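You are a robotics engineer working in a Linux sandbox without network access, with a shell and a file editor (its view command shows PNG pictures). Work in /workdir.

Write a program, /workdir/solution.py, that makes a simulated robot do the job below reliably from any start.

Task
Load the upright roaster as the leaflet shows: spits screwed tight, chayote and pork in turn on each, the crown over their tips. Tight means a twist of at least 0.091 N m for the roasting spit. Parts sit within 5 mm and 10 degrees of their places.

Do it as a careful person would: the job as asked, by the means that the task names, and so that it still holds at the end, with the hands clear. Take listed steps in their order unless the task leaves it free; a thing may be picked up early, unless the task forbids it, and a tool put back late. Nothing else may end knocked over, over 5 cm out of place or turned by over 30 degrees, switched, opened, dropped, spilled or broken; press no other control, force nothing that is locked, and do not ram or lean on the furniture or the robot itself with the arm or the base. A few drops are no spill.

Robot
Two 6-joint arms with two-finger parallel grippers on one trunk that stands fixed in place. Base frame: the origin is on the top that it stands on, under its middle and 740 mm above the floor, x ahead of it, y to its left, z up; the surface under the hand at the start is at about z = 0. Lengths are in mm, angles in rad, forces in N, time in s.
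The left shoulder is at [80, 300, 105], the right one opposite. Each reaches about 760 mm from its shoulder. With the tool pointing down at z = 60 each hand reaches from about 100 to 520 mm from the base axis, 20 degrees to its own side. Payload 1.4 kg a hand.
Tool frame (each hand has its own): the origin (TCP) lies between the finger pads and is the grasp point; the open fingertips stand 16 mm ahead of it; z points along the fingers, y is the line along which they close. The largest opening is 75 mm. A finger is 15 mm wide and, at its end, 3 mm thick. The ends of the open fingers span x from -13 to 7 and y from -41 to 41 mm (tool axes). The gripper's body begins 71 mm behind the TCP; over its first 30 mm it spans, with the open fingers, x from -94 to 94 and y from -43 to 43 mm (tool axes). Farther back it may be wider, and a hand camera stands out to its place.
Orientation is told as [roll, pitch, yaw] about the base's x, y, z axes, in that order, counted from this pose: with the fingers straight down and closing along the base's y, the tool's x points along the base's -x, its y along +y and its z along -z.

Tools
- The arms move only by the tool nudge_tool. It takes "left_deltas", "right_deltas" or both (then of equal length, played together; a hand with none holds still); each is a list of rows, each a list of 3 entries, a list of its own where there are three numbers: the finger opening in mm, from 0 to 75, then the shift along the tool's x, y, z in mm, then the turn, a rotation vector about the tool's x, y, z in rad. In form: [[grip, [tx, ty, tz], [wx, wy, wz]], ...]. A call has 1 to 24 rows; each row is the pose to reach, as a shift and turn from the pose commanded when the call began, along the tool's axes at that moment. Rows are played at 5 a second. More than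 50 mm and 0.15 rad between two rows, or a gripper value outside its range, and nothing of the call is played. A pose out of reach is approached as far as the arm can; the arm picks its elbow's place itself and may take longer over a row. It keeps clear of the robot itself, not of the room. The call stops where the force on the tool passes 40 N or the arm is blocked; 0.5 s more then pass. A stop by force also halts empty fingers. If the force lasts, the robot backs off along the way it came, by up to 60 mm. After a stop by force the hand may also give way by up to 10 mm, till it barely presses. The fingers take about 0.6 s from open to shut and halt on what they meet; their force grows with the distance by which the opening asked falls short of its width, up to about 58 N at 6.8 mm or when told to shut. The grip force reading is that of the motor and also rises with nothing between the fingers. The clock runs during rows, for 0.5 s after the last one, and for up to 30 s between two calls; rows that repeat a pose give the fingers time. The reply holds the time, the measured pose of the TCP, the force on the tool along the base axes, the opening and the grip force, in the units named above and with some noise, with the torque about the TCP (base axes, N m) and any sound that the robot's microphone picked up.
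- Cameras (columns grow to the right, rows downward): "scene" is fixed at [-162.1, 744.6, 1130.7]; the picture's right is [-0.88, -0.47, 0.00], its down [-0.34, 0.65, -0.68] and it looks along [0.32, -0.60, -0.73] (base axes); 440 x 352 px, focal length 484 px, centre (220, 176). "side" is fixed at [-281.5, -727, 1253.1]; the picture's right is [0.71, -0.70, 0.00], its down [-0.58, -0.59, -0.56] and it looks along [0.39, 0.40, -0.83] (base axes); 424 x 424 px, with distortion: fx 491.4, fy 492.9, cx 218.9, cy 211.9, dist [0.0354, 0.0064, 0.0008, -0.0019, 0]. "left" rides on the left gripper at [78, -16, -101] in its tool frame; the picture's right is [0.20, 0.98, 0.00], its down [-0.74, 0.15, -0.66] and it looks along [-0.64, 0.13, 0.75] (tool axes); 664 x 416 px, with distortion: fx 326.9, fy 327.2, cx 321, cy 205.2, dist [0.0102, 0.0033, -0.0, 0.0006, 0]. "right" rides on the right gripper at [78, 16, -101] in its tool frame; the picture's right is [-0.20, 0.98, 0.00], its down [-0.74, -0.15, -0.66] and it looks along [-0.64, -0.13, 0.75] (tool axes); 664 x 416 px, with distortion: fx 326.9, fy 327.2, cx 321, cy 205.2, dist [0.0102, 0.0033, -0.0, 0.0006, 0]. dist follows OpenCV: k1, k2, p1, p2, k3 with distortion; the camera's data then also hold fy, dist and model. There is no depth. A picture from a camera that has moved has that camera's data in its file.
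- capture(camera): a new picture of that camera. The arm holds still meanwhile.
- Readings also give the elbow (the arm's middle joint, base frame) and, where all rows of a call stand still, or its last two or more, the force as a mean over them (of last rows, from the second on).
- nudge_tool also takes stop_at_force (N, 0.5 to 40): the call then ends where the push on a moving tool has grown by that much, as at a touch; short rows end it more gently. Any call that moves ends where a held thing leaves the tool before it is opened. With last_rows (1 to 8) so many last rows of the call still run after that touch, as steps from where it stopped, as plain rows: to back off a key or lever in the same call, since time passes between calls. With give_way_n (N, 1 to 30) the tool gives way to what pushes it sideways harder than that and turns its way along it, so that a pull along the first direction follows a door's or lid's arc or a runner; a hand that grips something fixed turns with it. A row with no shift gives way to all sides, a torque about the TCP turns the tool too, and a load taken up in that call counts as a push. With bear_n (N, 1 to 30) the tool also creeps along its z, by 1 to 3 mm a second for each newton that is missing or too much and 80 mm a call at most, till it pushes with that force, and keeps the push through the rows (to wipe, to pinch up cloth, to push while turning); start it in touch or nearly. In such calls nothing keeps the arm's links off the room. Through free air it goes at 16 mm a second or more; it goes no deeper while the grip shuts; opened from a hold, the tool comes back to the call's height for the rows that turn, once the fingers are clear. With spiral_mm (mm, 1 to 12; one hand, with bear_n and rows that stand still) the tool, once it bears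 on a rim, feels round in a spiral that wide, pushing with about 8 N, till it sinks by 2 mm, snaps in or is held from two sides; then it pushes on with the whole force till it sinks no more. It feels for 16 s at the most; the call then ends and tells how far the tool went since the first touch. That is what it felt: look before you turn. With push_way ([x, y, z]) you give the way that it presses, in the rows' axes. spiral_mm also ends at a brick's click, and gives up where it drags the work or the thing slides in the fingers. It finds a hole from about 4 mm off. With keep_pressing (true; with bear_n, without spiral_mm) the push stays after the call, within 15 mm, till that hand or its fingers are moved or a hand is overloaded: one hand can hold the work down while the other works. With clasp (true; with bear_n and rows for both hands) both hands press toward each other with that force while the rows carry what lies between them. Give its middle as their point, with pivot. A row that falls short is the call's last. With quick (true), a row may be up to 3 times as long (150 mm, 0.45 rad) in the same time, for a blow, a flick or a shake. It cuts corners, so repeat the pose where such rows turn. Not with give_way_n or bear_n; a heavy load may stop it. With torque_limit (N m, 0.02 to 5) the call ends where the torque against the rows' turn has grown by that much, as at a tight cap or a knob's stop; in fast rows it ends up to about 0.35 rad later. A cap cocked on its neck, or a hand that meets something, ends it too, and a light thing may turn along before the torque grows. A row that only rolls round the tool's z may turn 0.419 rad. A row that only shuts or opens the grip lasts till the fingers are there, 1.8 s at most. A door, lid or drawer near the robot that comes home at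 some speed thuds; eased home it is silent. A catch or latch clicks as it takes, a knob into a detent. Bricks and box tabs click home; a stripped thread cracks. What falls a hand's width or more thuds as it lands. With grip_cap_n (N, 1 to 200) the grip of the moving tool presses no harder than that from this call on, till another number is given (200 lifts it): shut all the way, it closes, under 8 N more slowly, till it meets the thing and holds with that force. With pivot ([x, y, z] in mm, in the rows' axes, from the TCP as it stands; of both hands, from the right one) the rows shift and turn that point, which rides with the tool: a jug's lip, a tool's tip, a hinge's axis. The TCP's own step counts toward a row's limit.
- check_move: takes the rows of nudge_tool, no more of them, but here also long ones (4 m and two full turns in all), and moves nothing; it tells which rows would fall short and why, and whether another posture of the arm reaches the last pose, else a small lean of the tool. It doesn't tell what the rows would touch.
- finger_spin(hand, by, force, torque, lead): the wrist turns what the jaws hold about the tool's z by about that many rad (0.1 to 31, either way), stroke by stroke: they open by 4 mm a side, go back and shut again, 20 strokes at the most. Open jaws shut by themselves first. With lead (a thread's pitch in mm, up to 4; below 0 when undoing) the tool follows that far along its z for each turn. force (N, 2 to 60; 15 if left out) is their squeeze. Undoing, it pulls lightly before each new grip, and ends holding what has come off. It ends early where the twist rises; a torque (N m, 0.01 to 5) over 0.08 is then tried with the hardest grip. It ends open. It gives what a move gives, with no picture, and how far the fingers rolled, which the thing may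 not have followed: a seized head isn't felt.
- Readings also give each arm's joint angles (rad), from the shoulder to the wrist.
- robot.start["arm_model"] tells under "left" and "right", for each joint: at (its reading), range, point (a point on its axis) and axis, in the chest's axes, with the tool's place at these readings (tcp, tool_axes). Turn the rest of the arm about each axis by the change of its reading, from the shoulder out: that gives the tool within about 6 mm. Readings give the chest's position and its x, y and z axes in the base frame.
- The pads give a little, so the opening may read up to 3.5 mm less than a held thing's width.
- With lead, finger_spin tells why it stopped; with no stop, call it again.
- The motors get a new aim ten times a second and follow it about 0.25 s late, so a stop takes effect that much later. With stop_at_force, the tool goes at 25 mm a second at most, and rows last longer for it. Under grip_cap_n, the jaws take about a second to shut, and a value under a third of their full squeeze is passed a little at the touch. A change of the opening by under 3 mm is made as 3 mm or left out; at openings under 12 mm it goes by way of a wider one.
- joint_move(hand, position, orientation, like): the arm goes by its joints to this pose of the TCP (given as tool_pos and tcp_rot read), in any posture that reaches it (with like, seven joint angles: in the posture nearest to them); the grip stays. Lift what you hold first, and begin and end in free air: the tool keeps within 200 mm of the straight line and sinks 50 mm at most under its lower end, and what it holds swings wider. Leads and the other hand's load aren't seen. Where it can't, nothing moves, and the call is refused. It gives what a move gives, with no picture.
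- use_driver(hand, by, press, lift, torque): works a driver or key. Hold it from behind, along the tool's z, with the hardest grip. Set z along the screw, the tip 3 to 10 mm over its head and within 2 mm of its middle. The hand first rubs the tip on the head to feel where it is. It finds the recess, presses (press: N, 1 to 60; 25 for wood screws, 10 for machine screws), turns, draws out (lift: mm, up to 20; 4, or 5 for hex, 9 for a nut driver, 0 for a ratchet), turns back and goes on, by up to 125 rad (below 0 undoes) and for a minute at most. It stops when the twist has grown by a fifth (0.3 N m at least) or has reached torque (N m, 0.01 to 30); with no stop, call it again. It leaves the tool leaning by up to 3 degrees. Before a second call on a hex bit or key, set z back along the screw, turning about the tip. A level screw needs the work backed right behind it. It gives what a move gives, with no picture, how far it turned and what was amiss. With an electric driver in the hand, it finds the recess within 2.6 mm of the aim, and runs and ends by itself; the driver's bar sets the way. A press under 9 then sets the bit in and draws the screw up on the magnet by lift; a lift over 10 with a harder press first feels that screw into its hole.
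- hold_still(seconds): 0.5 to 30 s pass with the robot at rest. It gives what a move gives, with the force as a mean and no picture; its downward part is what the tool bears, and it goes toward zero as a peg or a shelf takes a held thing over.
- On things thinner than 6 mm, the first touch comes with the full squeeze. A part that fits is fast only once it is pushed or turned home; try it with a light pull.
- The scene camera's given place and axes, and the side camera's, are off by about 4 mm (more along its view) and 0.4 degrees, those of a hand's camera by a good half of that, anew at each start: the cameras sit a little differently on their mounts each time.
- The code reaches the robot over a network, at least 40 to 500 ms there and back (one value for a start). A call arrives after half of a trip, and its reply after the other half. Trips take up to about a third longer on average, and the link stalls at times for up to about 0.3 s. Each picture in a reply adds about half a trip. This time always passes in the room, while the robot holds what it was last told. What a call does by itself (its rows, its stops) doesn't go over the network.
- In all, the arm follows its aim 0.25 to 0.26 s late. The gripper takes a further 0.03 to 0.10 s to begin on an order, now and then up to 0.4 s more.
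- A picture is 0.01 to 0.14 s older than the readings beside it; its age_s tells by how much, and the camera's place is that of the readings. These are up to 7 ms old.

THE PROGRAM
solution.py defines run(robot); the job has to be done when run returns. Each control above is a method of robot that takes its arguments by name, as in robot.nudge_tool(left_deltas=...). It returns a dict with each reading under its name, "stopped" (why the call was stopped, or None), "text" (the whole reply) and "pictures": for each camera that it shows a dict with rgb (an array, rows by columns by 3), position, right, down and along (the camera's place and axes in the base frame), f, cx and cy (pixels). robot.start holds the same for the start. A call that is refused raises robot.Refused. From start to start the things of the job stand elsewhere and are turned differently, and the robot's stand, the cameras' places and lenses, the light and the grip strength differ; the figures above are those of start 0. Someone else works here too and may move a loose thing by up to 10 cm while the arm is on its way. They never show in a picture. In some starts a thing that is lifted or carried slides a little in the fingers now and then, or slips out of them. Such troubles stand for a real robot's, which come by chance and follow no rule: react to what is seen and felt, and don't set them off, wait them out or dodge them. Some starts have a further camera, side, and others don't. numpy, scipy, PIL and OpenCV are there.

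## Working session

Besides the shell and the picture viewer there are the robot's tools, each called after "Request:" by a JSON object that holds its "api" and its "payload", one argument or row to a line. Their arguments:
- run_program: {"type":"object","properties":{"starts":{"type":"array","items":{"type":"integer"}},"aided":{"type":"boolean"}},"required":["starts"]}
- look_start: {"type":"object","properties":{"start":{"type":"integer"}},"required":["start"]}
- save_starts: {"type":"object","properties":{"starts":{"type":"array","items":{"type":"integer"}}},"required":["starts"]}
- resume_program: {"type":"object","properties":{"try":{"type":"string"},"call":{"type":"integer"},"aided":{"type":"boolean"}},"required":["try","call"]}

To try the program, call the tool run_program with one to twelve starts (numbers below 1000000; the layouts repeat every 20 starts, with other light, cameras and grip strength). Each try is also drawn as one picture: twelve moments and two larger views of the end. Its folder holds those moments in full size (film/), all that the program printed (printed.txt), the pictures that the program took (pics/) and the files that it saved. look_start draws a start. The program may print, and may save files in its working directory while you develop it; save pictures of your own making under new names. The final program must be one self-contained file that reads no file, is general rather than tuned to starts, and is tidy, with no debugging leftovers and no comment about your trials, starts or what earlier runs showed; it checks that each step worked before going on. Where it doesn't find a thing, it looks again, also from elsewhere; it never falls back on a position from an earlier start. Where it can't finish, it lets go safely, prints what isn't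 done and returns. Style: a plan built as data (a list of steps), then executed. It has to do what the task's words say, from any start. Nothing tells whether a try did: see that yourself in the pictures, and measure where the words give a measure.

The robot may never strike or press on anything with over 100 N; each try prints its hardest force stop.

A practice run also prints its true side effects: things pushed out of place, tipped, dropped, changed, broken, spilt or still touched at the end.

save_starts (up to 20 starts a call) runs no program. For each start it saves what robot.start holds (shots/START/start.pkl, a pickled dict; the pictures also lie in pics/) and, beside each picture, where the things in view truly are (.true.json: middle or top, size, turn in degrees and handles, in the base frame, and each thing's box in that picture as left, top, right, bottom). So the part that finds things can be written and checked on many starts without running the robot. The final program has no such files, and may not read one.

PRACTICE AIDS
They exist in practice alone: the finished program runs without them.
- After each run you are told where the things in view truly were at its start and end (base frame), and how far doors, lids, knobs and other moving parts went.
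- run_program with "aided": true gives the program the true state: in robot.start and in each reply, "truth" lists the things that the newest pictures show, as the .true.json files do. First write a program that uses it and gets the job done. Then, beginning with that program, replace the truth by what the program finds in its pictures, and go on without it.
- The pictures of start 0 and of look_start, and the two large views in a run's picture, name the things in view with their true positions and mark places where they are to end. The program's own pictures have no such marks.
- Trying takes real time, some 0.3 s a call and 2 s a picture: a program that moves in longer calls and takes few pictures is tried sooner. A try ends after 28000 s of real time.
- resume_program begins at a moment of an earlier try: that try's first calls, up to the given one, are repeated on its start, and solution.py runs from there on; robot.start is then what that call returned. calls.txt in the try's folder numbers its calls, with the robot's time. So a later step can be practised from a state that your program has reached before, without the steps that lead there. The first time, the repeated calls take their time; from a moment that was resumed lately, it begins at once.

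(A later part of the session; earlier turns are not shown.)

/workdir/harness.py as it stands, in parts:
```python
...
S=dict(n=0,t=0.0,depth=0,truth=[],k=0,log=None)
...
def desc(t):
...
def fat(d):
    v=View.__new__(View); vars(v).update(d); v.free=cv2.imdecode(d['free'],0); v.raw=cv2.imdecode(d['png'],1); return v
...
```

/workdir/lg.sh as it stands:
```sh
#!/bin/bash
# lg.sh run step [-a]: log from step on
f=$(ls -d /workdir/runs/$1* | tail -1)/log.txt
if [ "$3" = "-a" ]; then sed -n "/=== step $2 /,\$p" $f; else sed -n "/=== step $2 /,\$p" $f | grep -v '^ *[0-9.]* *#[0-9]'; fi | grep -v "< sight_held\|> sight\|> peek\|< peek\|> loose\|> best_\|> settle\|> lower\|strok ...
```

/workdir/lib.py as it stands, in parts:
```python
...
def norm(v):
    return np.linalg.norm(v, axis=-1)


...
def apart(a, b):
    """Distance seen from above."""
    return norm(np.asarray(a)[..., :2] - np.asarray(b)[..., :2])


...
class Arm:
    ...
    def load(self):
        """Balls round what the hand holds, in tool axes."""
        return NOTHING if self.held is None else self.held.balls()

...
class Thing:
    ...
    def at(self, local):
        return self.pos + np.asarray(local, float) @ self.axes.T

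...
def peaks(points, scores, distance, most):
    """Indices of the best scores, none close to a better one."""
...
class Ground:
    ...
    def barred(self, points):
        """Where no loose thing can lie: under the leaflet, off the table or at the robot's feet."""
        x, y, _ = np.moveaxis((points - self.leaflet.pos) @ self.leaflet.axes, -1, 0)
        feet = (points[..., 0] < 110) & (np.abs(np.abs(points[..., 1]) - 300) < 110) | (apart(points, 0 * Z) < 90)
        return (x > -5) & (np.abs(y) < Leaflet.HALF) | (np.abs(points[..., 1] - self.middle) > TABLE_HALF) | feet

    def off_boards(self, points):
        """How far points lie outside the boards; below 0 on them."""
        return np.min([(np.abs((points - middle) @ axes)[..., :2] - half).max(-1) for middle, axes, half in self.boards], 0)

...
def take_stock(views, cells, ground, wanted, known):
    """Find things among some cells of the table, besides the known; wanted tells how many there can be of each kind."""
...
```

Request:
{"api": "run_program", "payload": {
  "starts": [67,76,69,70,71,73,74,75],
  "aided": true
}}

```text
start 67: the program ran to its end; ended at 1665 s after 1159 calls; force stops 0; side effects: none; picture: runs/050_start67/film.png
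truly, at the start (base frame, mm): roaster foot middle [361.0, -103.0, 11.0], turned 94.0 degrees; chayote round middle [298.0, 275.0, 19.0], turned 117.0 degrees; pork round middle [176.0, -309.0, 9.0], turned 135.0 degrees; chayote round middle [155.0, 183.0, 9.0], turned -135.0 degrees; pork round middle [394.0, -496.0, 19.0], turned -81.0 degrees; chayote round middle [165.0, 65.0, 9.0], turned -6.0 degrees; pork round middle [186.0, -401.0, 15.0], turned -144.0 degrees; chayote round middle [237.0, 99.0, 19.0], turned 84.0 degrees; pork round middle [324.0, -390.0, 19.0], turned -90.0 degrees; chayote round middle [225.0, 198.0, 19.0], turned -162.0 degrees; pork round middle [224.0, -488.0, 19.0], turned -2.0 degrees; chayote round middle [310.0, 107.0, 19.0], turned 167.0 degrees; pork round middle [331.0, -500.0, 19.0], turned 11.0 degrees; roaster crown middle [492.0, -394.0, 25.0], turned -10.0 degrees; roasting spit middle [519.0, 246.0, 17.0], turned 3.0 degrees; roasting spit middle [475.0, 142.0, 20.0], turned 169.0 degrees
truly, at the end (base frame, mm): roaster foot middle [361.0, -104.0, 11.0], turned 93.0 degrees; chayote round middle [389.0, -147.0, 72.0], turned -23.0 degrees; pork round middle [390.0, -149.0, 89.0], turned -54.0 degrees; chayote round middle [384.0, -57.0, 72.0], turned -178.0 degrees; pork round middle [384.0, -59.0, 89.0], turned -1.0 degrees; chayote round middle [383.0, -58.0, 39.0], turned -32.0 degrees; pork round middle [310.0, -108.0, 89.0], turned -6.0 degrees; chayote round middle [308.0, -107.0, 39.0], turned 58.0 degrees; pork round middle [384.0, -58.0, 55.0], turned 49.0 degrees; chayote round middle [309.0, -108.0, 72.0], turned -173.0 degrees; pork round middle [309.0, -108.0, 55.0], turned 107.0 degrees; chayote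 round middle [390.0, -148.0, 39.0], turned 127.0 degrees; roaster crown middle [348.0, -106.0, 113.0], turned 93.0 degrees; roasting spit middle [390.0, -148.0, 64.0], turned 167.0 degrees; roasting spit middle [309.0, -107.0, 64.0], turned 87.0 degrees; roasting spit middle [385.0, -58.0, 64.0], turned -73.0 degrees
end t=1665 cpu=133 mem=455

start 76: the program ran to its end; ended at 1651 s after 1180 calls; force stops 0; side effects: none; picture: runs/050_start76/film.png
truly, at the start (base frame, mm): roaster foot middle [351.0, -49.0, 11.0], turned -95.0 degrees; chayote round middle [153.0, 303.0, 9.0], turned 84.0 degrees; pork round middle [213.0, -194.0, 19.0], turned -166.0 degrees; chayote round middle [242.0, 350.0, 19.0], turned -11.0 degrees; pork round middle [324.0, -217.0, 19.0], turned -70.0 degrees; chayote round middle [291.0, 252.0, 19.0], turned -143.0 degrees; pork round middle [265.0, -354.0, 19.0], turned -173.0 degrees; chayote round middle [156.0, 376.0, 9.0], turned 173.0 degrees; pork round middle [356.0, -288.0, 19.0], turned 146.0 degrees; chayote round middle [227.0, 128.0, 19.0], turned -144.0 degrees; pork round middle [317.0, -448.0, 19.0], turned -107.0 degrees; chayote round middle [324.0, 170.0, 19.0], turned -90.0 degrees; pork round middle [432.0, -407.0, 19.0], turned -58.0 degrees; roaster crown middle [452.0, -310.0, 25.0], turned -90.0 degrees; roasting spit middle [457.0, 255.0, 20.0], turned 86.0 degrees; roasting spit middle [396.0, 273.0, 20.0], turned 112.0 degrees
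truly, at the end (base frame, mm): roaster foot middle [352.0, -49.0, 11.0], turned -95.0 degrees; chayote round middle [330.0, -2.0, 72.0], turned 109.0 degrees; pork round middle [403.0, -52.0, 55.0], turned 114.0 degrees; chayote round middle [403.0, -52.0, 72.0], turned -1.0 degrees; pork round middle [321.0, -92.0, 55.0], turned -59.0 degrees; chayote round middle [322.0, -91.0, 39.0], turned 97.0 degrees; pork round middle [321.0, -92.0, 89.0], turned -133.0 degrees; chayote round middle [323.0, -92.0, 72.0], turned -67.0 degrees; pork round middle [330.0, -3.0, 55.0], turned 142.0 degrees; chayote round middle [403.0, -53.0, 39.0], turned -177.0 degrees; pork round middle [404.0, -55.0, 89.0], turned 25.0 degrees; chayote round middle [329.0, -2.0, 39.0], turned -156.0 degrees; pork round middle [329.0, -2.0, 89.0], turned 14.0 degrees; roaster crown middle [365.0, -51.0, 113.0], turned -94.0 degrees; roasting spit middle [330.0, -2.0, 64.0], turned -93.0 degrees; roasting spit middle [404.0, -53.0, 64.0], turned -79.0 degrees
put a chayote round on spit 2 (layer 3): the left hand was stopped: out of reach
put a chayote round on spit 3 (layer 3): no hand can fetch a chayote round
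end t=1651 cpu=134 mem=323

start 69: the program ran to its end; ended at 1585 s after 1113 calls; force stops 0; side effects: none; picture: runs/050_start69/film.png
truly, at the start (base frame, mm): roaster foot middle [344.0, -145.0, 11.0], turned -90.0 degrees; chayote round middle [221.0, 44.0, 19.0], turned 17.0 degrees; pork round middle [208.0, -284.0, 16.0], turned -70.0 degrees; chayote round middle [313.0, -7.0, 16.0], turned 13.0 degrees; pork round middle [353.0, -372.0, 19.0], turned -177.0 degrees; chayote round middle [301.0, 275.0, 19.0], turned -94.0 degrees; pork round middle [299.0, -433.0, 19.0], turned -98.0 degrees; chayote round middle [285.0, 119.0, 19.0], turned -127.0 degrees; pork round middle [340.0, -515.0, 19.0], turned -115.0 degrees; chayote round middle [149.0, 168.0, 9.0], turned 78.0 degrees; pork round middle [258.0, -554.0, 19.0], turned -146.0 degrees; chayote round middle [215.0, 267.0, 19.0], turned -105.0 degrees; pork round middle [432.0, -545.0, 19.0], turned 158.0 degrees; roaster crown middle [452.0, -410.0, 25.0], turned -90.0 degrees; roasting spit middle [519.0, 173.0, 18.0], turned 16.0 degrees; roasting spit middle [360.0, 347.0, 10.0], turned 144.0 degrees
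truly, at the end (base frame, mm): roaster foot middle [345.0, -145.0, 11.0], turned -90.0 degrees; chayote round middle [318.0, -101.0, 39.0], turned 1.0 degrees; pork round middle [318.0, -100.0, 89.0], turned -119.0 degrees; chayote round middle [397.0, -144.0, 39.0], turned -44.0 degrees; pork round middle [396.0, -146.0, 55.0], turned -85.0 degrees; chayote round middle [318.0, -99.0, 72.0], turned -63.0 degrees; pork round middle [319.0, -191.0, 55.0], turned -31.0 degrees; chayote round middle [397.0, -146.0, 72.0], turned -154.0 degrees; pork round middle [396.0, -147.0, 89.0], turned -54.0 degrees; chayote round middle [319.0, -191.0, 39.0], turned 78.0 degrees; pork round middle [319.0, -101.0, 55.0], turned -84.0 degrees; chayote round middle [319.0, -192.0, 72.0], turned 149.0 degrees; pork round middle [319.0, -191.0, 89.0], turned -161.0 degrees; roaster crown middle [358.0, -146.0, 113.0], turned -90.0 degrees; roasting spit middle [319.0, -191.0, 64.0], turned 38.0 degrees; roasting spit middle [319.0, -100.0, 64.0], turned 53.0 degrees
set spit 3 on its stud: the left hand was stopped: out of reach
put a pork round on spit 2 (layer 2): the pork round is not where it was
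end t=1584 cpu=141 mem=437

start 70: the program ran to its end; ended at 1680 s after 1202 calls; force stops 0; side effects: none; picture: runs/050_start70/film.png
truly, at the start (base frame, mm): roaster foot middle [339.0, 195.0, 11.0], turned 11.0 degrees; chayote round middle [263.0, 622.0, 19.0], turned 55.0 degrees; pork round middle [126.0, -166.0, 9.0], turned -164.0 degrees; chayote round middle [107.0, 591.0, 9.0], turned 73.0 degrees; pork round middle [310.0, -30.0, 19.0], turned 50.0 degrees; chayote round middle [95.0, 458.0, 9.0], turned 129.0 degrees; pork round middle [130.0, -34.0, 9.0], turned 115.0 degrees; chayote round middle [175.0, 339.0, 15.0], turned 148.0 degrees; pork round middle [293.0, -113.0, 19.0], turned -78.0 degrees; chayote round middle [257.0, 353.0, 19.0], turned -5.0 degrees; pork round middle [197.0, -3.0, 19.0], turned 7.0 degrees; chayote round middle [203.0, 459.0, 19.0], turned -134.0 degrees; pork round middle [336.0, -208.0, 19.0], turned 12.0 degrees; roaster crown middle [403.0, -64.0, 25.0], turned -90.0 degrees; roasting spit middle [416.0, 620.0, 14.0], turned -97.0 degrees; roasting spit middle [289.0, 502.0, 20.0], turned 136.0 degrees
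truly, at the end (base frame, mm): roaster foot middle [340.0, 195.0, 11.0], turned 11.0 degrees; pork round middle [330.0, 245.0, 89.0], turned -79.0 degrees; chayote round middle [388.0, 179.0, 39.0], turned -49.0 degrees; pork round middle [328.0, 246.0, 55.0], turned 106.0 degrees; chayote round middle [328.0, 246.0, 72.0], turned 7.0 degrees; pork round middle [300.0, 160.0, 55.0], turned 67.0 degrees; chayote round middle [301.0, 161.0, 72.0], turned -50.0 degrees; pork round middle [388.0, 179.0, 89.0], turned -21.0 degrees; chayote round middle [388.0, 179.0, 72.0], turned -99.0 degrees; pork round middle [388.0, 179.0, 55.0], turned 50.0 degrees; pork round middle [300.0, 160.0, 89.0], turned 1.0 degrees; roaster crown middle [352.0, 191.0, 113.0], turned -109.0 degrees; roasting spit middle [330.0, 246.0, 64.0], turned -130.0 degrees; roasting spit middle [389.0, 178.0, 64.0], turned 22.0 degrees; roasting spit middle [301.0, 160.0, 64.0], turned 101.0 degrees; red lacquer tray middle [184.0, -535.0, 9.0], turned -90.0 degrees
screw spit 1 tight: the spit is not where it was
put a pork round on spit 3 (layer 4): the pork round doesn't sit in the hand as it should
end t=1680 cpu=159 mem=555

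start 71: the program ran to its end; ended at 2000 s after 1181 calls; force stops 0; side effects: none; picture: runs/050_start71/film.png
truly, at the start (base frame, mm): roaster foot middle [344.0, -45.0, 11.0], turned -90.0 degrees; chayote round middle [165.0, 272.0, 9.0], turned 57.0 degrees; pork round middle [244.0, -203.0, 19.0], turned 176.0 degrees; chayote round middle [254.0, 337.0, 19.0], turned 175.0 degrees; pork round middle [327.0, -278.0, 19.0], turned -78.0 degrees; chayote round middle [233.0, 266.0, 19.0], turned -6.0 degrees; pork round middle [164.0, -231.0, 9.0], turned -33.0 degrees; chayote round middle [320.0, 262.0, 19.0], turned 12.0 degrees; pork round middle [346.0, -350.0, 19.0], turned 120.0 degrees; chayote round middle [178.0, 139.0, 9.0], turned -35.0 degrees; pork round middle [161.0, -323.0, 9.0], turned 45.0 degrees; chayote round middle [252.0, 136.0, 19.0], turned 104.0 degrees; pork round middle [421.0, -446.0, 19.0], turned -48.0 degrees; roaster crown middle [443.0, -285.0, 25.0], turned 92.0 degrees; roasting spit middle [514.0, 330.0, 14.0], turned 160.0 degrees; roasting spit middle [396.0, 273.0, 20.0], turned -165.0 degrees
truly, at the end (base frame, mm): roaster foot middle [344.0, -43.0, 11.0], turned -90.0 degrees; chayote round middle [317.0, -89.0, 72.0], turned -140.0 degrees; pork round middle [319.0, -89.0, 55.0], turned -140.0 degrees; chayote round middle [395.0, -42.0, 72.0], turned -154.0 degrees; pork round middle [317.0, 1.0, 55.0], turned -122.0 degrees; chayote round middle [316.0, 1.0, 72.0], turned -140.0 degrees; pork round middle [319.0, 2.0, 89.0], turned 149.0 degrees; chayote round middle [317.0, 1.0, 39.0], turned -126.0 degrees; pork round middle [397.0, -43.0, 55.0], turned -117.0 degrees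; chayote round middle [395.0, -44.0, 39.0], turned -19.0 degrees; pork round middle [318.0, -89.0, 89.0], turned -102.0 degrees; chayote round middle [317.0, -89.0, 39.0], turned 89.0 degrees; pork round middle [394.0, -43.0, 89.0], turned -4.0 degrees; roaster crown middle [337.0, -32.0, 113.0], turned 31.0 degrees; roasting spit middle [318.0, -89.0, 64.0], turned 94.0 degrees; roasting spit middle [396.0, -43.0, 64.0], turned 38.0 degrees
put a chayote round on spit 3 (layer 3): no hand can fetch a chayote round
put a chayote round on spit 3 (layer 3): no hand can fetch a chayote round
end t=2000 cpu=138 mem=319

start 73: the program ran to its end; ended at 2377 s after 1813 calls; force stops 0; side effects: none; picture: runs/050_start73/film.png
truly, at the start (base frame, mm): roaster foot middle [392.0, 58.0, 11.0], turned 94.0 degrees; chayote round middle [314.0, 356.0, 19.0], turned -96.0 degrees; pork round middle [162.0, -262.0, 9.0], turned -103.0 degrees; chayote round middle [147.0, 213.0, 9.0], turned -156.0 degrees; pork round middle [324.0, -160.0, 19.0], turned -90.0 degrees; chayote round middle [148.0, 346.0, 9.0], turned 103.0 degrees; pork round middle [216.0, -359.0, 19.0], turned 133.0 degrees; chayote round middle [307.0, 478.0, 19.0], turned -138.0 degrees; pork round middle [324.0, -240.0, 19.0], turned -90.0 degrees; chayote round middle [241.0, 372.0, 19.0], turned -12.0 degrees; pork round middle [180.0, -84.0, 9.0], turned 146.0 degrees; chayote round middle [178.0, 455.0, 9.0], turned 5.0 degrees; pork round middle [324.0, -320.0, 19.0], turned -90.0 degrees; roaster crown middle [445.0, -275.0, 25.0], turned -114.0 degrees; roasting spit middle [392.0, 447.0, 20.0], turned 108.0 degrees; roasting spit middle [534.0, 476.0, 15.0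], turned 11.0 degrees
truly, at the end (base frame, mm): roaster foot middle [392.0, 57.0, 11.0], turned 94.0 degrees; chayote round middle [414.0, 104.0, 39.0], turned 132.0 degrees; pork round middle [341.0, 53.0, 89.0], turned 80.0 degrees; chayote round middle [413.0, 104.0, 72.0], turned 59.0 degrees; pork round middle [423.0, 15.0, 55.0], turned -145.0 degrees; chayote round middle [339.0, 52.0, 72.0], turned -118.0 degrees; pork round middle [415.0, 103.0, 89.0], turned 126.0 degrees; chayote round middle [422.0, 15.0, 39.0], turned 174.0 degrees; pork round middle [341.0, 53.0, 55.0], turned -132.0 degrees; chayote round middle [340.0, 54.0, 39.0], turned -142.0 degrees; pork round middle [416.0, 104.0, 55.0], turned -170.0 degrees; chayote round middle [421.0, 14.0, 72.0], turned -39.0 degrees; pork round middle [423.0, 15.0, 89.0], turned 21.0 degrees; roaster crown middle [399.0, 69.0, 113.0], turned -25.0 degrees; roasting spit middle [422.0, 14.0, 64.0], turned -75.0 degrees; roasting spit middle [340.0, 53.0, 64.0], turned -16.0 degrees
set spit 1 on its stud: the left hand lost its hold
set spit 3 on its stud: no spit is to be seen
put a chayote round on spit 1 (layer 1): the left hand lost its hold
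put a pork round on spit 1 (layer 2): the left hand lost its hold
put a pork round on spit 1 (layer 2): the pork round is not where it was
put a pork round on spit 2 (layer 4): the left hand was stopped: out of reach
put a pork round on spit 2 (layer 4): the left hand was stopped: out of reach
put a pork round on spit 2 (layer 4): the left hand was stopped: out of reach
put a pork round on spit 2 (layer 4): joint_move was refused: it found no way there; nothing moved
put a pork round on spit 3 (layer 4): the left hand was stopped: out of reach
end t=2377 cpu=234 mem=311

start 74: the program ran to its end; ended at 2419 s after 1859 calls; force stops 0; side effects: none; picture: runs/050_start74/film.png
truly, at the start (base frame, mm): roaster foot middle [355.0, -252.0, 11.0], turned -91.0 degrees; chayote round middle [148.0, 61.0, 9.0], turned -139.0 degrees; pork round middle [245.0, -385.0, 17.0], turned 91.0 degrees; chayote round middle [302.0, 112.0, 19.0], turned 23.0 degrees; pork round middle [394.0, -603.0, 19.0], turned -96.0 degrees; chayote round middle [279.0, 39.0, 19.0], turned 139.0 degrees; pork round middle [179.0, -569.0, 13.0], turned -166.0 degrees; chayote round middle [180.0, -42.0, 14.0], turned -13.0 degrees; pork round middle [455.0, -620.0, 19.0], turned 5.0 degrees; chayote round middle [173.0, 164.0, 9.0], turned -25.0 degrees; pork round middle [179.0, -441.0, 14.0], turned -147.0 degrees; chayote round middle [285.0, -44.0, 19.0], turned -31.0 degrees; pork round middle [337.0, -487.0, 19.0], turned -10.0 degrees; roaster crown middle [452.0, -510.0, 25.0], turned -90.0 degrees; roasting spit middle [447.0, 170.0, 20.0], turned 59.0 degrees; roasting spit middle [539.0, 104.0, 15.0], turned -23.0 degrees
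truly, at the end (base frame, mm): roaster foot middle [356.0, -252.0, 11.0], turned -91.0 degrees; chayote round middle [328.0, -296.0, 39.0], turned 146.0 degrees; pork round middle [328.0, -296.0, 55.0], turned -2.0 degrees; chayote round middle [330.0, -207.0, 72.0], turned -22.0 degrees; pork round middle [330.0, -205.0, 89.0], turned -22.0 degrees; chayote round middle [406.0, -252.0, 72.0], turned 79.0 degrees; pork round middle [407.0, -253.0, 55.0], turned 14.0 degrees; chayote round middle [406.0, -253.0, 39.0], turned -162.0 degrees; pork round middle [328.0, -296.0, 89.0], turned 5.0 degrees; chayote round middle [330.0, -296.0, 72.0], turned -6.0 degrees; pork round middle [406.0, -253.0, 89.0], turned 32.0 degrees; chayote round middle [329.0, -206.0, 39.0], turned -61.0 degrees; pork round middle [331.0, -207.0, 55.0], turned 35.0 degrees; roaster crown middle [350.0, -240.0, 113.0], turned 29.0 degrees; roasting spit middle [330.0, -206.0, 64.0], turned 40.0 degrees; roasting spit middle [329.0, -296.0, 64.0], turned -135.0 degrees
set spit 3 on its stud: no spit is to be seen
set spit 3 on its stud: no spit is to be seen
set spit 3 on its stud: no spit is to be seen
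set spit 3 on its stud: no spit is to be seen
set spit 3 on its stud: no spit is to be seen
set spit 3 on its stud: no spit is to be seen
set spit 3 on its stud: no spit is to be seen
put the crown over the tips: the right hand lost its hold
end t=2419 cpu=320 mem=503

start 75: the program ran to its end; ended at 2321 s after 1323 calls; force stops 0; side effects: none; picture: runs/050_start75/film.png
truly, at the start (base frame, mm): roaster foot middle [398.0, -258.0, 11.0], turned -87.0 degrees; chayote round middle [276.0, 159.0, 19.0], turned 103.0 degrees; pork round middle [238.0, -396.0, 19.0], turned -173.0 degrees; chayote round middle [179.0, -17.0, 14.0], turned -113.0 degrees; pork round middle [324.0, -460.0, 19.0], turned -90.0 degrees; chayote round middle [268.0, 94.0, 19.0], turned -4.0 degrees; pork round middle [168.0, -448.0, 9.0], turned 86.0 degrees; chayote round middle [271.0, -70.0, 19.0], turned -65.0 degrees; pork round middle [324.0, -540.0, 19.0], turned -90.0 degrees; chayote round middle [149.0, -84.0, 9.0], turned -9.0 degrees; pork round middle [161.0, -625.0, 9.0], turned 168.0 degrees; chayote round middle [219.0, 147.0, 19.0], turned 0.0 degrees; pork round middle [364.0, -652.0, 19.0], turned 63.0 degrees; roaster crown middle [496.0, -552.0, 25.0], turned -170.0 degrees; roasting spit middle [404.0, 173.0, 14.0], turned -50.0 degrees; roasting spit middle [339.0, 35.0, 20.0], turned 109.0 degrees
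truly, at the end (base frame, mm): roaster foot middle [398.0, -257.0, 11.0], turned -87.0 degrees; chayote round middle [374.0, -303.0, 72.0], turned 74.0 degrees; pork round middle [449.0, -255.0, 89.0], turned 146.0 degrees; chayote round middle [449.0, -254.0, 39.0], turned 82.0 degrees; pork round middle [449.0, -254.0, 55.0], turned -57.0 degrees; chayote round middle [449.0, -254.0, 72.0], turned -61.0 degrees; pork round middle [369.0, -212.0, 89.0], turned 167.0 degrees; chayote round middle [370.0, -213.0, 39.0], turned -121.0 degrees; pork round middle [374.0, -303.0, 55.0], turned -128.0 degrees; chayote round middle [374.0, -303.0, 39.0], turned -96.0 degrees; pork round middle [371.0, -214.0, 55.0], turned -115.0 degrees; chayote round middle [370.0, -214.0, 72.0], turned -26.0 degrees; pork round middle [374.0, -304.0, 89.0], turned 96.0 degrees; roaster crown middle [393.0, -269.0, 113.0], turned 154.0 degrees; roasting spit middle [375.0, -303.0, 64.0], turned -127.0 degrees; roasting spit middle [370.0, -213.0, 64.0], turned 23.0 degrees
set spit 3 on its stud: the spit is not where it was
set spit 3 on its stud: the spit doesn't sit in the hand as it should
put a pork round on spit 3 (layer 2): the pork round is no longer in the right hand
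put a chayote round on spit 3 (layer 3): the right hand lost its hold
put the crown over the tips: the right hand lost its hold
end t=2321 cpu=166 mem=531
```

```bash
cd /workdir; ./lg.sh 050_start74 0 | grep -n "stock spit\|=== step [1-7] \|TROUBLE\|fit.*spit\|> stand_up\|> lay_down\|> look_round" | head -50 | cut -c1-150
```

```text
29: 135.9 stock spit@[387.1 -25.7 25.2] tilt95 yaw-40 share 0.40 
30: 135.9 stock spit@[385.7 169.5 24.5] tilt97 yaw2 share 0.35 vs truth [-5.8 1.8 -2.5] tilt97 yaw59
33: 135.9 === step 1 set spit 1 on its stud call 173
38: 135.9 > stand_up [spit@[387.1 -25.7 25.2] tilt95 yaw-40,spit@[385.7 169.5 24.5] tilt97 yaw2] {right}
42: 176.4 fit 181_001_spit spit@[387.7 -24.8 27.5] tilt95 yaw-41 moved [0.7 0.9 2.3] turn [-0. 0. -0.9] share 0.41 
47: 190.6 > lay_down right spit@[310. -122.8 0.] tilt0 yaw0
48: 196.8 fit 195_002_spit spit@[304.6 -123.8 25.3] tilt16 yaw-30 moved [-0.1 0.4 0.5] turn [1. 1. -0.2] share 0.00 
55: 221.7 fit 210_003_spit spit@[316.5 -125.8 0.] tilt0 yaw0 moved [-0.6 -1.3 0.] turn [0. 0. 0.] share 0.49 
61: 239.6 fit 223_004_spit spit@[400.6 -240.9 45.7] tilt9 yaw-161 moved [0.6 -1. 2.3] turn [0.2 -0. -0.] share 0.47 
66: 250.8 fit 234_006_spit spit@[400.3 -243.5 42.2] tilt9 yaw-161 moved [-0.5 1.1 0.1] turn [0.9 0.4 -0.] share 0.45 
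71: 281.0 fit 248_008_spit spit@[398.3 -237.3 47.4] tilt12 yaw-161 moved [-3.4 6. 4.3] turn [4.3 2.4 0.] share 0.50 
76: 294.7 fit 261_010_spit spit@[400.1 -241.1 40.4] tilt9 yaw-160 moved [-0.5 1. 0.1] turn [0.9 0.5 -0.] share 0.43 
82: 308.7 === step 2 screw spit 1 tight call 269
87: 312.1 fit 273_012_spit spit@[407.6 -251.8 9.] tilt0 yaw-0 moved [0.3 1. 0.] turn [0. 0. 0.] share 0.50 
103: 461.7 === step 3 set spit 2 on its stud call 338
108: 461.7 > stand_up [spit@[385.7 169.5 24.5] tilt97 yaw2] {right,left}
112: 474.0 fit 347_014_spit spit@[384.7 172.7 25.8] tilt97 yaw2 moved [-1. 3.2 1.3] turn [0. 0. -0.2] share 0.48 vs truth [-6.8 4.8 -1.2] tilt97 yaw59
119: 491.0 > lay_down left spit@[209.5 62.7 25.2] tilt96 yaw60
120: 495.0 fit 365_015_spit spit@[206. 64.6 50.6] tilt96 yaw60 moved [-0.7 -0.8 0.3] turn [0.5 -0.3 0.] share 0.47 vs truth [-6.8 -1.4 -2.2] tilt96 ya
127: 506.7 > stand_up [spit@[208.8 63.5 25.2] tilt96 yaw60] {right,left}
131: 516.8 fit 378_016_spit spit@[207.4 62.5 24.2] tilt96 yaw59 moved [-1.5 -1. -1.] turn [0. 0. -1.4] share 0.47 vs truth [-6.6 -3. -1.9] tilt97 yaw1
137: 532.1 > lay_down left spit@[230. -2.8 10.] tilt0 yaw0
138: 542.2 fit 398_017_spit spit@[230.4 -0.5 30.2] tilt1 yaw-120 moved [-1.1 -1.8 0.2] turn [-0.9 0.5 -0.] share 0.24 vs truth [-8.2 -6.6 1.2] tilt2 y
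149: 569.0 fit 418_018_spit spit@[234.4 0.1 10.] tilt0 yaw0 moved [5.7 7. 0.] turn [0. 0. 0.] share 0.52 vs truth [-2.6 0.1 0.] tilt0 yaw46
155: 582.7 fit 431_019_spit spit@[331.1 -208. 64.1] tilt1 yaw-11 moved [-0.2 -0.5 1.8] turn [0.9 -1. 0.] share 0.52 vs truth [-2.3 -0.4 1.1] tilt1 yaw
160: 594.4 fit 441_021_spit spit@[331.1 -203.8 58.4] tilt1 yaw-10 moved [0.6 0.2 -0.] turn [0.3 -0.7 -0.] share 0.52 vs truth [-2.5 -0.3 0.4] tilt1 ya
167: 607.6 === step 4 screw spit 2 tight call 449
172: 611.7 fit 453_023_spit spit@[330.4 -206.9 9.] tilt0 yaw0 moved [0.3 -1.1 0.] turn [0. 0. 0.] share 0.47 vs truth [-0.6 -1.9 -2.] tilt0 yaw35
188: 755.7 === step 5 set spit 3 on its stud call 513
211: 832.6 < fetch TROUBLE no spit is to be seen
212: 832.6 < set_spit TROUBLE no spit is to be seen
235: 934.3 < fetch TROUBLE no spit is to be seen
236: 934.3 < set_spit TROUBLE no spit is to be seen
260:1031.4 < fetch TROUBLE no spit is to be seen
261:1031.4 < set_spit TROUBLE no spit is to be seen
284:1130.6 < fetch TROUBLE no spit is to be seen
285:1130.6 < set_spit TROUBLE no spit is to be seen
308:1220.7 < fetch TROUBLE no spit is to be seen
309:1220.7 < set_spit TROUBLE no spit is to be seen
332:1317.7 < fetch TROUBLE no spit is to be seen
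333:1317.7 < set_spit TROUBLE no spit is to be seen
356:1416.8 < fetch TROUBLE no spit is to be seen
357:1416.8 < set_spit TROUBLE no spit is to be seen
379:1520.2 stock spit@[511. 155.6 26.7] tilt103 yaw-64 share 0.31 vs truth [-4.4 2.5 -2.2] tilt103 yaw-24
383:1520.2 > stand_up [spit@[511. 155.6 26.7] tilt103 yaw-64] {right}
387:1553.5 fit 1235_025_spit spit@[509.4 156.8 31.2] tilt103 yaw-62 moved [-1.5 1.2 4.5] turn [-0. 0. 2.] share 0.24 vs truth [-4.2 4.6 2.3] tilt103 y
388:1553.5 < sight TROUBLE the spit is not where it was
389:1556.2 fit 1239_026_spit spit@[511.2 154.9 27.4] tilt103 yaw-61 moved [0.2 -0.7 0.7] turn [0. 0. 2.8] share 0.32 vs truth [-1.8 3. -1.4] tilt103 y
395:1574.2 > lay_down left spit@[215. 133.1 25.2] tilt96 yaw-90
396:1578.2 fit 1257_027_spit spit@[216. 135.7 53.5] tilt99 yaw-90 moved [1. 1.2 3.7] turn [2.3 0.2 -1.] share 0.00 vs truth [-6.3 -2.5 -1.6] tilt97 ya
```

```bash
cd /workdir && cat t60.py t53.py; ls runs/050_start74/stock_* runs/050_start73/stock_*
```

```text
from harness import *
import lib
for f in sys.argv[1:]:
    views,a,r,truth=pickle.load(open(f,'rb')); views=[fat(v) for v in views]; S['truth']=truth
    a=list(a); a[2]={**a[2],Spit:max(a[2][Spit],5)}
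    o=take_stock(views,*a)
    print(f[5:],len(views),' | '.join('%s %s %.2f'%('UP' if t.upright else 'ly',t.pos.round(),t.share) for t in o if type(t) is Spit),flush=True)
from harness import *
from ds import sheet
import lib
views,a,r,truth=pickle.load(open(sys.argv[1],'rb')); views=[fat(v) for v in views]
c=np.array([float(x) for x in sys.argv[2:4]]+[20.])
rf=lib.refit; F=[]
def refit2(t,v,w,*k):
    x=rf(t,v,w,*k)
    if apart(x.middle,c)<70: F.append(x); print(desc(t),'->',desc(x),'%.2f'%x.share,'overlap %.1f'%min(between(x.balls(),o.balls()) for o in a[3]),[round(borne_out(p(x.pos,x.axes),best_views(x,v,5)),2) for p in x.PARTS])
    return x
lib.refit=refit2
take_stock(views,*a)
x=max(F,key=lambda t:t.share) if F else Spit(c)
ims=[crop(v,c,85,260,[(drawn(x,v),(0,0,255))]) for v in best_views(x,views,5)]
sheet(ims,5)
runs/050_start73/stock_0192.pkl
runs/050_start73/stock_0230.pkl
runs/050_start73/stock_0609.pkl
runs/050_start73/stock_0711.pkl
runs/050_start73/stock_0927.pkl
runs/050_start73/stock_1097.pkl
runs/050_start73/stock_1128.pkl
runs/050_start73/stock_1480.pkl
runs/050_start73/stock_1528.pkl
runs/050_start73/stock_1581.pkl
runs/050_start73/stock_1678.pkl
runs/050_start74/stock_0173.pkl
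runs/050_start74/stock_0602.pkl
runs/050_start74/stock_0691.pkl
runs/050_start74/stock_0782.pkl
runs/050_start74/stock_0871.pkl
runs/050_start74/stock_0955.pkl
runs/050_start74/stock_1047.pkl
runs/050_start74/stock_1138.pkl
runs/050_start74/stock_1227.pkl
runs/050_start74/stock_1827.pkl
```

```bash
cd /workdir && python3 t53.py runs/050_start74/stock_0602.pkl 535 110
```

```text
(no output)
```

View /workdir/v/a.png

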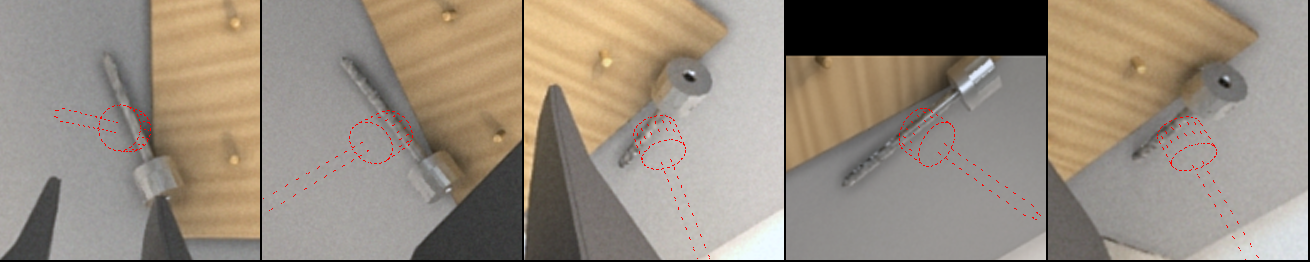

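```bash
cd /workdir && cat > t63.py <<'E'
from harness import *
import lib
def dbg(f,nut):
    views,a,r,truth=pickle.load(open(f,'rb')); views=[fat(v) for v in views]; S['truth']=truth
    cells,ground,wanted,known=a; nut=np.array([*nut,24.])
    sc=lib.scan; out=[]
    def scan2(t,pos,axes,v):
        s=sc(t,pos,axes,v)
        if type(t) is Spit and axes[0,2,2]<.5:
            d=apart(pos+11*axes[...,2],nut); near=d<10
            pk=peaks(np.hstack([pos,40*axes[...,2]]),s,25,14)
            print(f[5:],len(views),'places',len(pos)//72,'nearest %.0f'%d.min(),'best near %.3f'%(s[near].max() if near.any() else 0),'peaks',' '.join('%.2f'%s[i] for i in pk))
        return s
    lib.scan=scan2; o=take_stock(views,*a); lib.scan=sc
    print('   found',[(desc(t),round(t.share,2)) for t in o if type(t) is Spit], 'barred',ground.barred(nut),'off %.1f'%ground.off_boards(nut))
for f in sys.argv[3:]: dbg(f,[float(x) for x in sys.argv[1:3]])
E
python3 t63.py 516 146 runs/050_start74/stock_0{173,602,691,782}.pkl; ./lg.sh 050_start73 0 | grep "stock spit\|=== step [1-7] \|TROUBLE\|> lay_down\|> look_round" | head -30 | cut -c1-150
```

```text
050_start74/stock_0173.pkl 40 places 1297 nearest 3 best near 0.365 peaks 0.54 0.51 0.45 0.45 0.43 0.42 0.42 0.41 0.40 0.40 0.39 0.38 0.38 0.38
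   found [('spit@[387.1 -25.7  25.2] tilt95 yaw-40', 0.4), ('spit@[385.7 169.5  24.5] tilt97 yaw2', 0.35)] barred False off -8.5
050_start74/stock_0602.pkl 20 places 1272 nearest 3 best near 0.388 peaks 0.63 0.57 0.55 0.55 0.53 0.53 0.53 0.52 0.51 0.51 0.49 0.48 0.48 0.48
   found [] barred False off -8.5
050_start74/stock_0691.pkl 20 places 1280 nearest 3 best near 0.377 peaks 0.49 0.47 0.46 0.45 0.44 0.44 0.43 0.42 0.42 0.42 0.42 0.40 0.39 0.38
   found [] barred False off -8.5
050_start74/stock_0782.pkl 21 places 1283 nearest 3 best near 0.400 peaks 0.48 0.45 0.44 0.43 0.43 0.42 0.42 0.42 0.40 0.40 0.40 0.39 0.38 0.37
   found [] barred False off -8.5
 174.3 stock spit@[448.4 436.9 28.1] tilt98 yaw167 share 0.39 vs truth [2.3 2.5 0.6] tilt97 yaw108
 174.3 stock spit@[512.4 193.6 26.6] tilt98 yaw126 share 0.36 
 174.3 === step 1 set spit 1 on its stud call 192
 230.0 < stand_up TROUBLE the left hand lost its hold
 230.0 < fetch TROUBLE the left hand lost its hold
 230.0 < set_spit TROUBLE the left hand lost its hold
 233.0 > look_round [362.6 457.8 0.]
 246.2 stock spit@[449.9 459.7 28.4] tilt97 yaw174 share 0.41 vs truth [3.6 2.5 2.] tilt97 yaw86
 246.2 stock spit@[503.2 435.2 27.5] tilt101 yaw53 share 0.29 vs truth [1.9 3.2 1.4] tilt103 yaw11
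 280.4 > lay_down left spit@[370. 427.7 10.] tilt0 yaw0
 346.1 === step 2 screw spit 1 tight call 295
 539.2 === step 3 set spit 2 on its stud call 374
 567.6 > lay_down left spit@[350. 227.7 10.] tilt0 yaw0
 637.4 === step 4 screw spit 2 tight call 443
 804.7 === step 5 set spit 3 on its stud call 510
 890.4 < fetch TROUBLE no spit is to be seen
 890.4 < set_spit TROUBLE no spit is to be seen
 993.6 stock spit@[502. 433.6 31.1] tilt103 yaw52 share 0.35 vs truth [1.3 0.9 2.9] tilt103 yaw12
1039.7 > lay_down left spit@[365. 246.8 25.2] tilt96 yaw90
1081.8 > lay_down left spit@[370. 247.7 10.] tilt0 yaw0
1159.7 === step 6 screw spit 3 tight call 812
1324.8 === step 7 put a chayote round on spit 1 (layer 1) call 885
1355.3 < line_up TROUBLE the left hand lost its hold
1355.3 < thread TROUBLE the left hand lost its hold
1355.3 < slip_on TROUBLE the left hand lost its hold
1358.3 > look_round [409.6 375.3 0.]
1529.3 < line_up TROUBLE the left hand lost its hold
1529.3 < thread TROUBLE the left hand lost its hold
1529.3 < slip_on TROUBLE the left hand lost its hold
1549.9 > look_round [375.3 -20.2 0.]
```

```bash
cd /workdir && ls runs/0{46,47,48,50}*/stock_* | wc -l && cat > t64.py <<'E'
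"""rank of true lying spits in the scan"""
from harness import *
import lib
class Done(Exception): pass
def dbg(f):
    views,a,r,truth=pickle.load(open(f,'rb'))
    cells,ground,wanted,known=a
    if not wanted[Spit]: return
    T=[np.array(t['centre'],float) for t in truth if 'spit' in t['name'] and t['tilt']>45]
    T+=[t.at(56*Z) for t in r if type(t) is Spit and not t.upright and t.share>.33 and not any(norm(t.at(56*Z)-c)<30 for c in T)]
    T=[c for c in T if apart(cells,c).min()<3 and not any(type(k) is Spit and norm(k.at(56*Z)-c)<30 for k in known)]
    if not T: return
    views=[fat(v) for v in views]; sc=lib.scan
    def scan2(t,pos,axes,v):
        if type(t) is Spit and axes[0,2,2]<.5:
            s=sc(t,pos,axes,v); n,r_,fa=(np.maximum(sc(p(0*Z),pos,axes,v),0) for p in (Nut,Rod,Facets)); mid=pos+56*axes[...,2]; line=f[5:-4]+' %2d'%len(v)
            for nm,x in (('all',s),('n*r',n*r_),('n*n*r',n*n*r_),('n*r*f',n*r_*fa)):
                pk=peaks(np.hstack([pos,40*axes[...,2]]),x,25,60)
                line+='  %s %s'%(nm,[next((j for j,i in enumerate(pk) if apart(mid[i],c)<14),99) for c in T])
            print(line,flush=True); raise Done
        return sc(t,pos,axes,v)
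    lib.scan=scan2
    try: take_stock(views,cells,ground,{**wanted,Crown:0},known)
    except Done: pass
    lib.scan=sc
for f in sys.argv[1:]: dbg(f)
E
(timeout 560 python3 t64.py runs/050*/stock_* > /tmp/a.txt 2>&1 &  timeout 560 python3 t64.py runs/048*/stock_* > /tmp/b.txt 2>&1; wait); cat /tmp/a.txt /tmp/b.txt
```

```text
158
050_start67/stock_0190 42  all [1, 0]  n*r [0, 1]  n*n*r [0, 3]  n*r*f [0, 1]
050_start69/stock_0185 42  all [4, 0, 1]  n*r [1, 0, 3]  n*n*r [1, 2, 18]  n*r*f [0, 1, 2]
050_start70/stock_0180 41  all [4, 0, 1]  n*r [3, 0, 1]  n*n*r [5, 0, 1]  n*r*f [3, 0, 1]
050_start71/stock_0188 43  all [1, 0]  n*r [1, 0]  n*n*r [1, 0]  n*r*f [1, 0]
050_start73/stock_0192 44  all [2, 29, 0]  n*r [0, 1, 5]  n*n*r [0, 1, 16]  n*r*f [0, 2, 1]
050_start73/stock_0230  4  all [0, 11]  n*r [0, 1]  n*n*r [0, 1]  n*r*f [0, 7]
050_start73/stock_0609 23  all [27]  n*r [0]  n*n*r [0]  n*r*f [0]
050_start73/stock_0711 24  all [0]  n*r [0]  n*n*r [0]  n*r*f [0]
050_start74/stock_0173 40  all [10, 15, 0]  n*r [1, 6, 0]  n*n*r [3, 8, 0]  n*r*f [2, 1, 0]
050_start74/stock_0602 20  all [23]  n*r [2]  n*n*r [3]  n*r*f [0]
050_start74/stock_0691 20  all [15]  n*r [1]  n*n*r [1]  n*r*f [0]
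050_start74/stock_0782 21  all [9]  n*r [0]  n*n*r [0]  n*r*f [0]
050_start74/stock_0871 20  all [14]  n*r [2]  n*n*r [3]  n*r*f [0]
050_start74/stock_0955 19  all [11]  n*r [0]  n*n*r [0]  n*r*f [0]
050_start74/stock_1047 21  all [14]  n*r [0]  n*n*r [0]  n*r*f [0]
050_start74/stock_1138 21  all [12]  n*r [0]  n*n*r [0]  n*r*f [0]
050_start74/stock_1227 20  all [0]  n*r [0]  n*n*r [0]  n*r*f [0]
050_start75/stock_0169 39  all [2, 0, 1]  n*r [2, 1, 0]  n*n*r [3, 1, 0]  n*r*f [2, 1, 0]
050_start75/stock_0495  4  all [0]  n*r [0]  n*n*r [0]  n*r*f [0]
050_start75/stock_0651  5  all [1]  n*r [3]  n*n*r [3]  n*r*f [4]
050_start76/stock_0184 42  all [0, 1, 2]  n*r [0, 1, 7]  n*n*r [0, 3, 14]  n*r*f [0, 1, 2]
048_start61/stock_0184 42  all [2, 0]  n*r [2, 1]  n*n*r [2, 1]  n*r*f [2, 0]
048_start64/stock_0189 43  all [15, 8, 4]  n*r [3, 1, 0]  n*n*r [2, 4, 0]  n*r*f [2, 1, 0]
048_start64/stock_2778 19  all [2]  n*r [0]  n*n*r [0]  n*r*f [0]
048_start65/stock_0186 43  all [7, 0]  n*r [4, 0]  n*n*r [6, 0]  n*r*f [1, 0]
048_start66/stock_0350 42  all [0, 1, 2]  n*r [0, 1, 13]  n*n*r [0, 3, 53]  n*r*f [0, 1, 2]
048_start67/stock_0345 40  all [4, 0]  n*r [0, 1]  n*n*r [0, 6]  n*r*f [0, 1]
048_start68/stock_0179 41  all [2, 12, 0]  n*r [1, 12, 0]  n*n*r [2, 28, 1]  n*r*f [1, 5, 0]
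048_start72/stock_1144 36  all [1, 0, 3]  n*r [0, 1, 2]  n*n*r [0, 1, 3]  n*r*f [0, 1, 2]
048_start76/stock_0186 42  all [1, 0, 2]  n*r [0, 1, 2]  n*n*r [0, 1, 2]  n*r*f [0, 1, 2]ls: cannot access 'runs/047*/stock_*': No such file or directory
```

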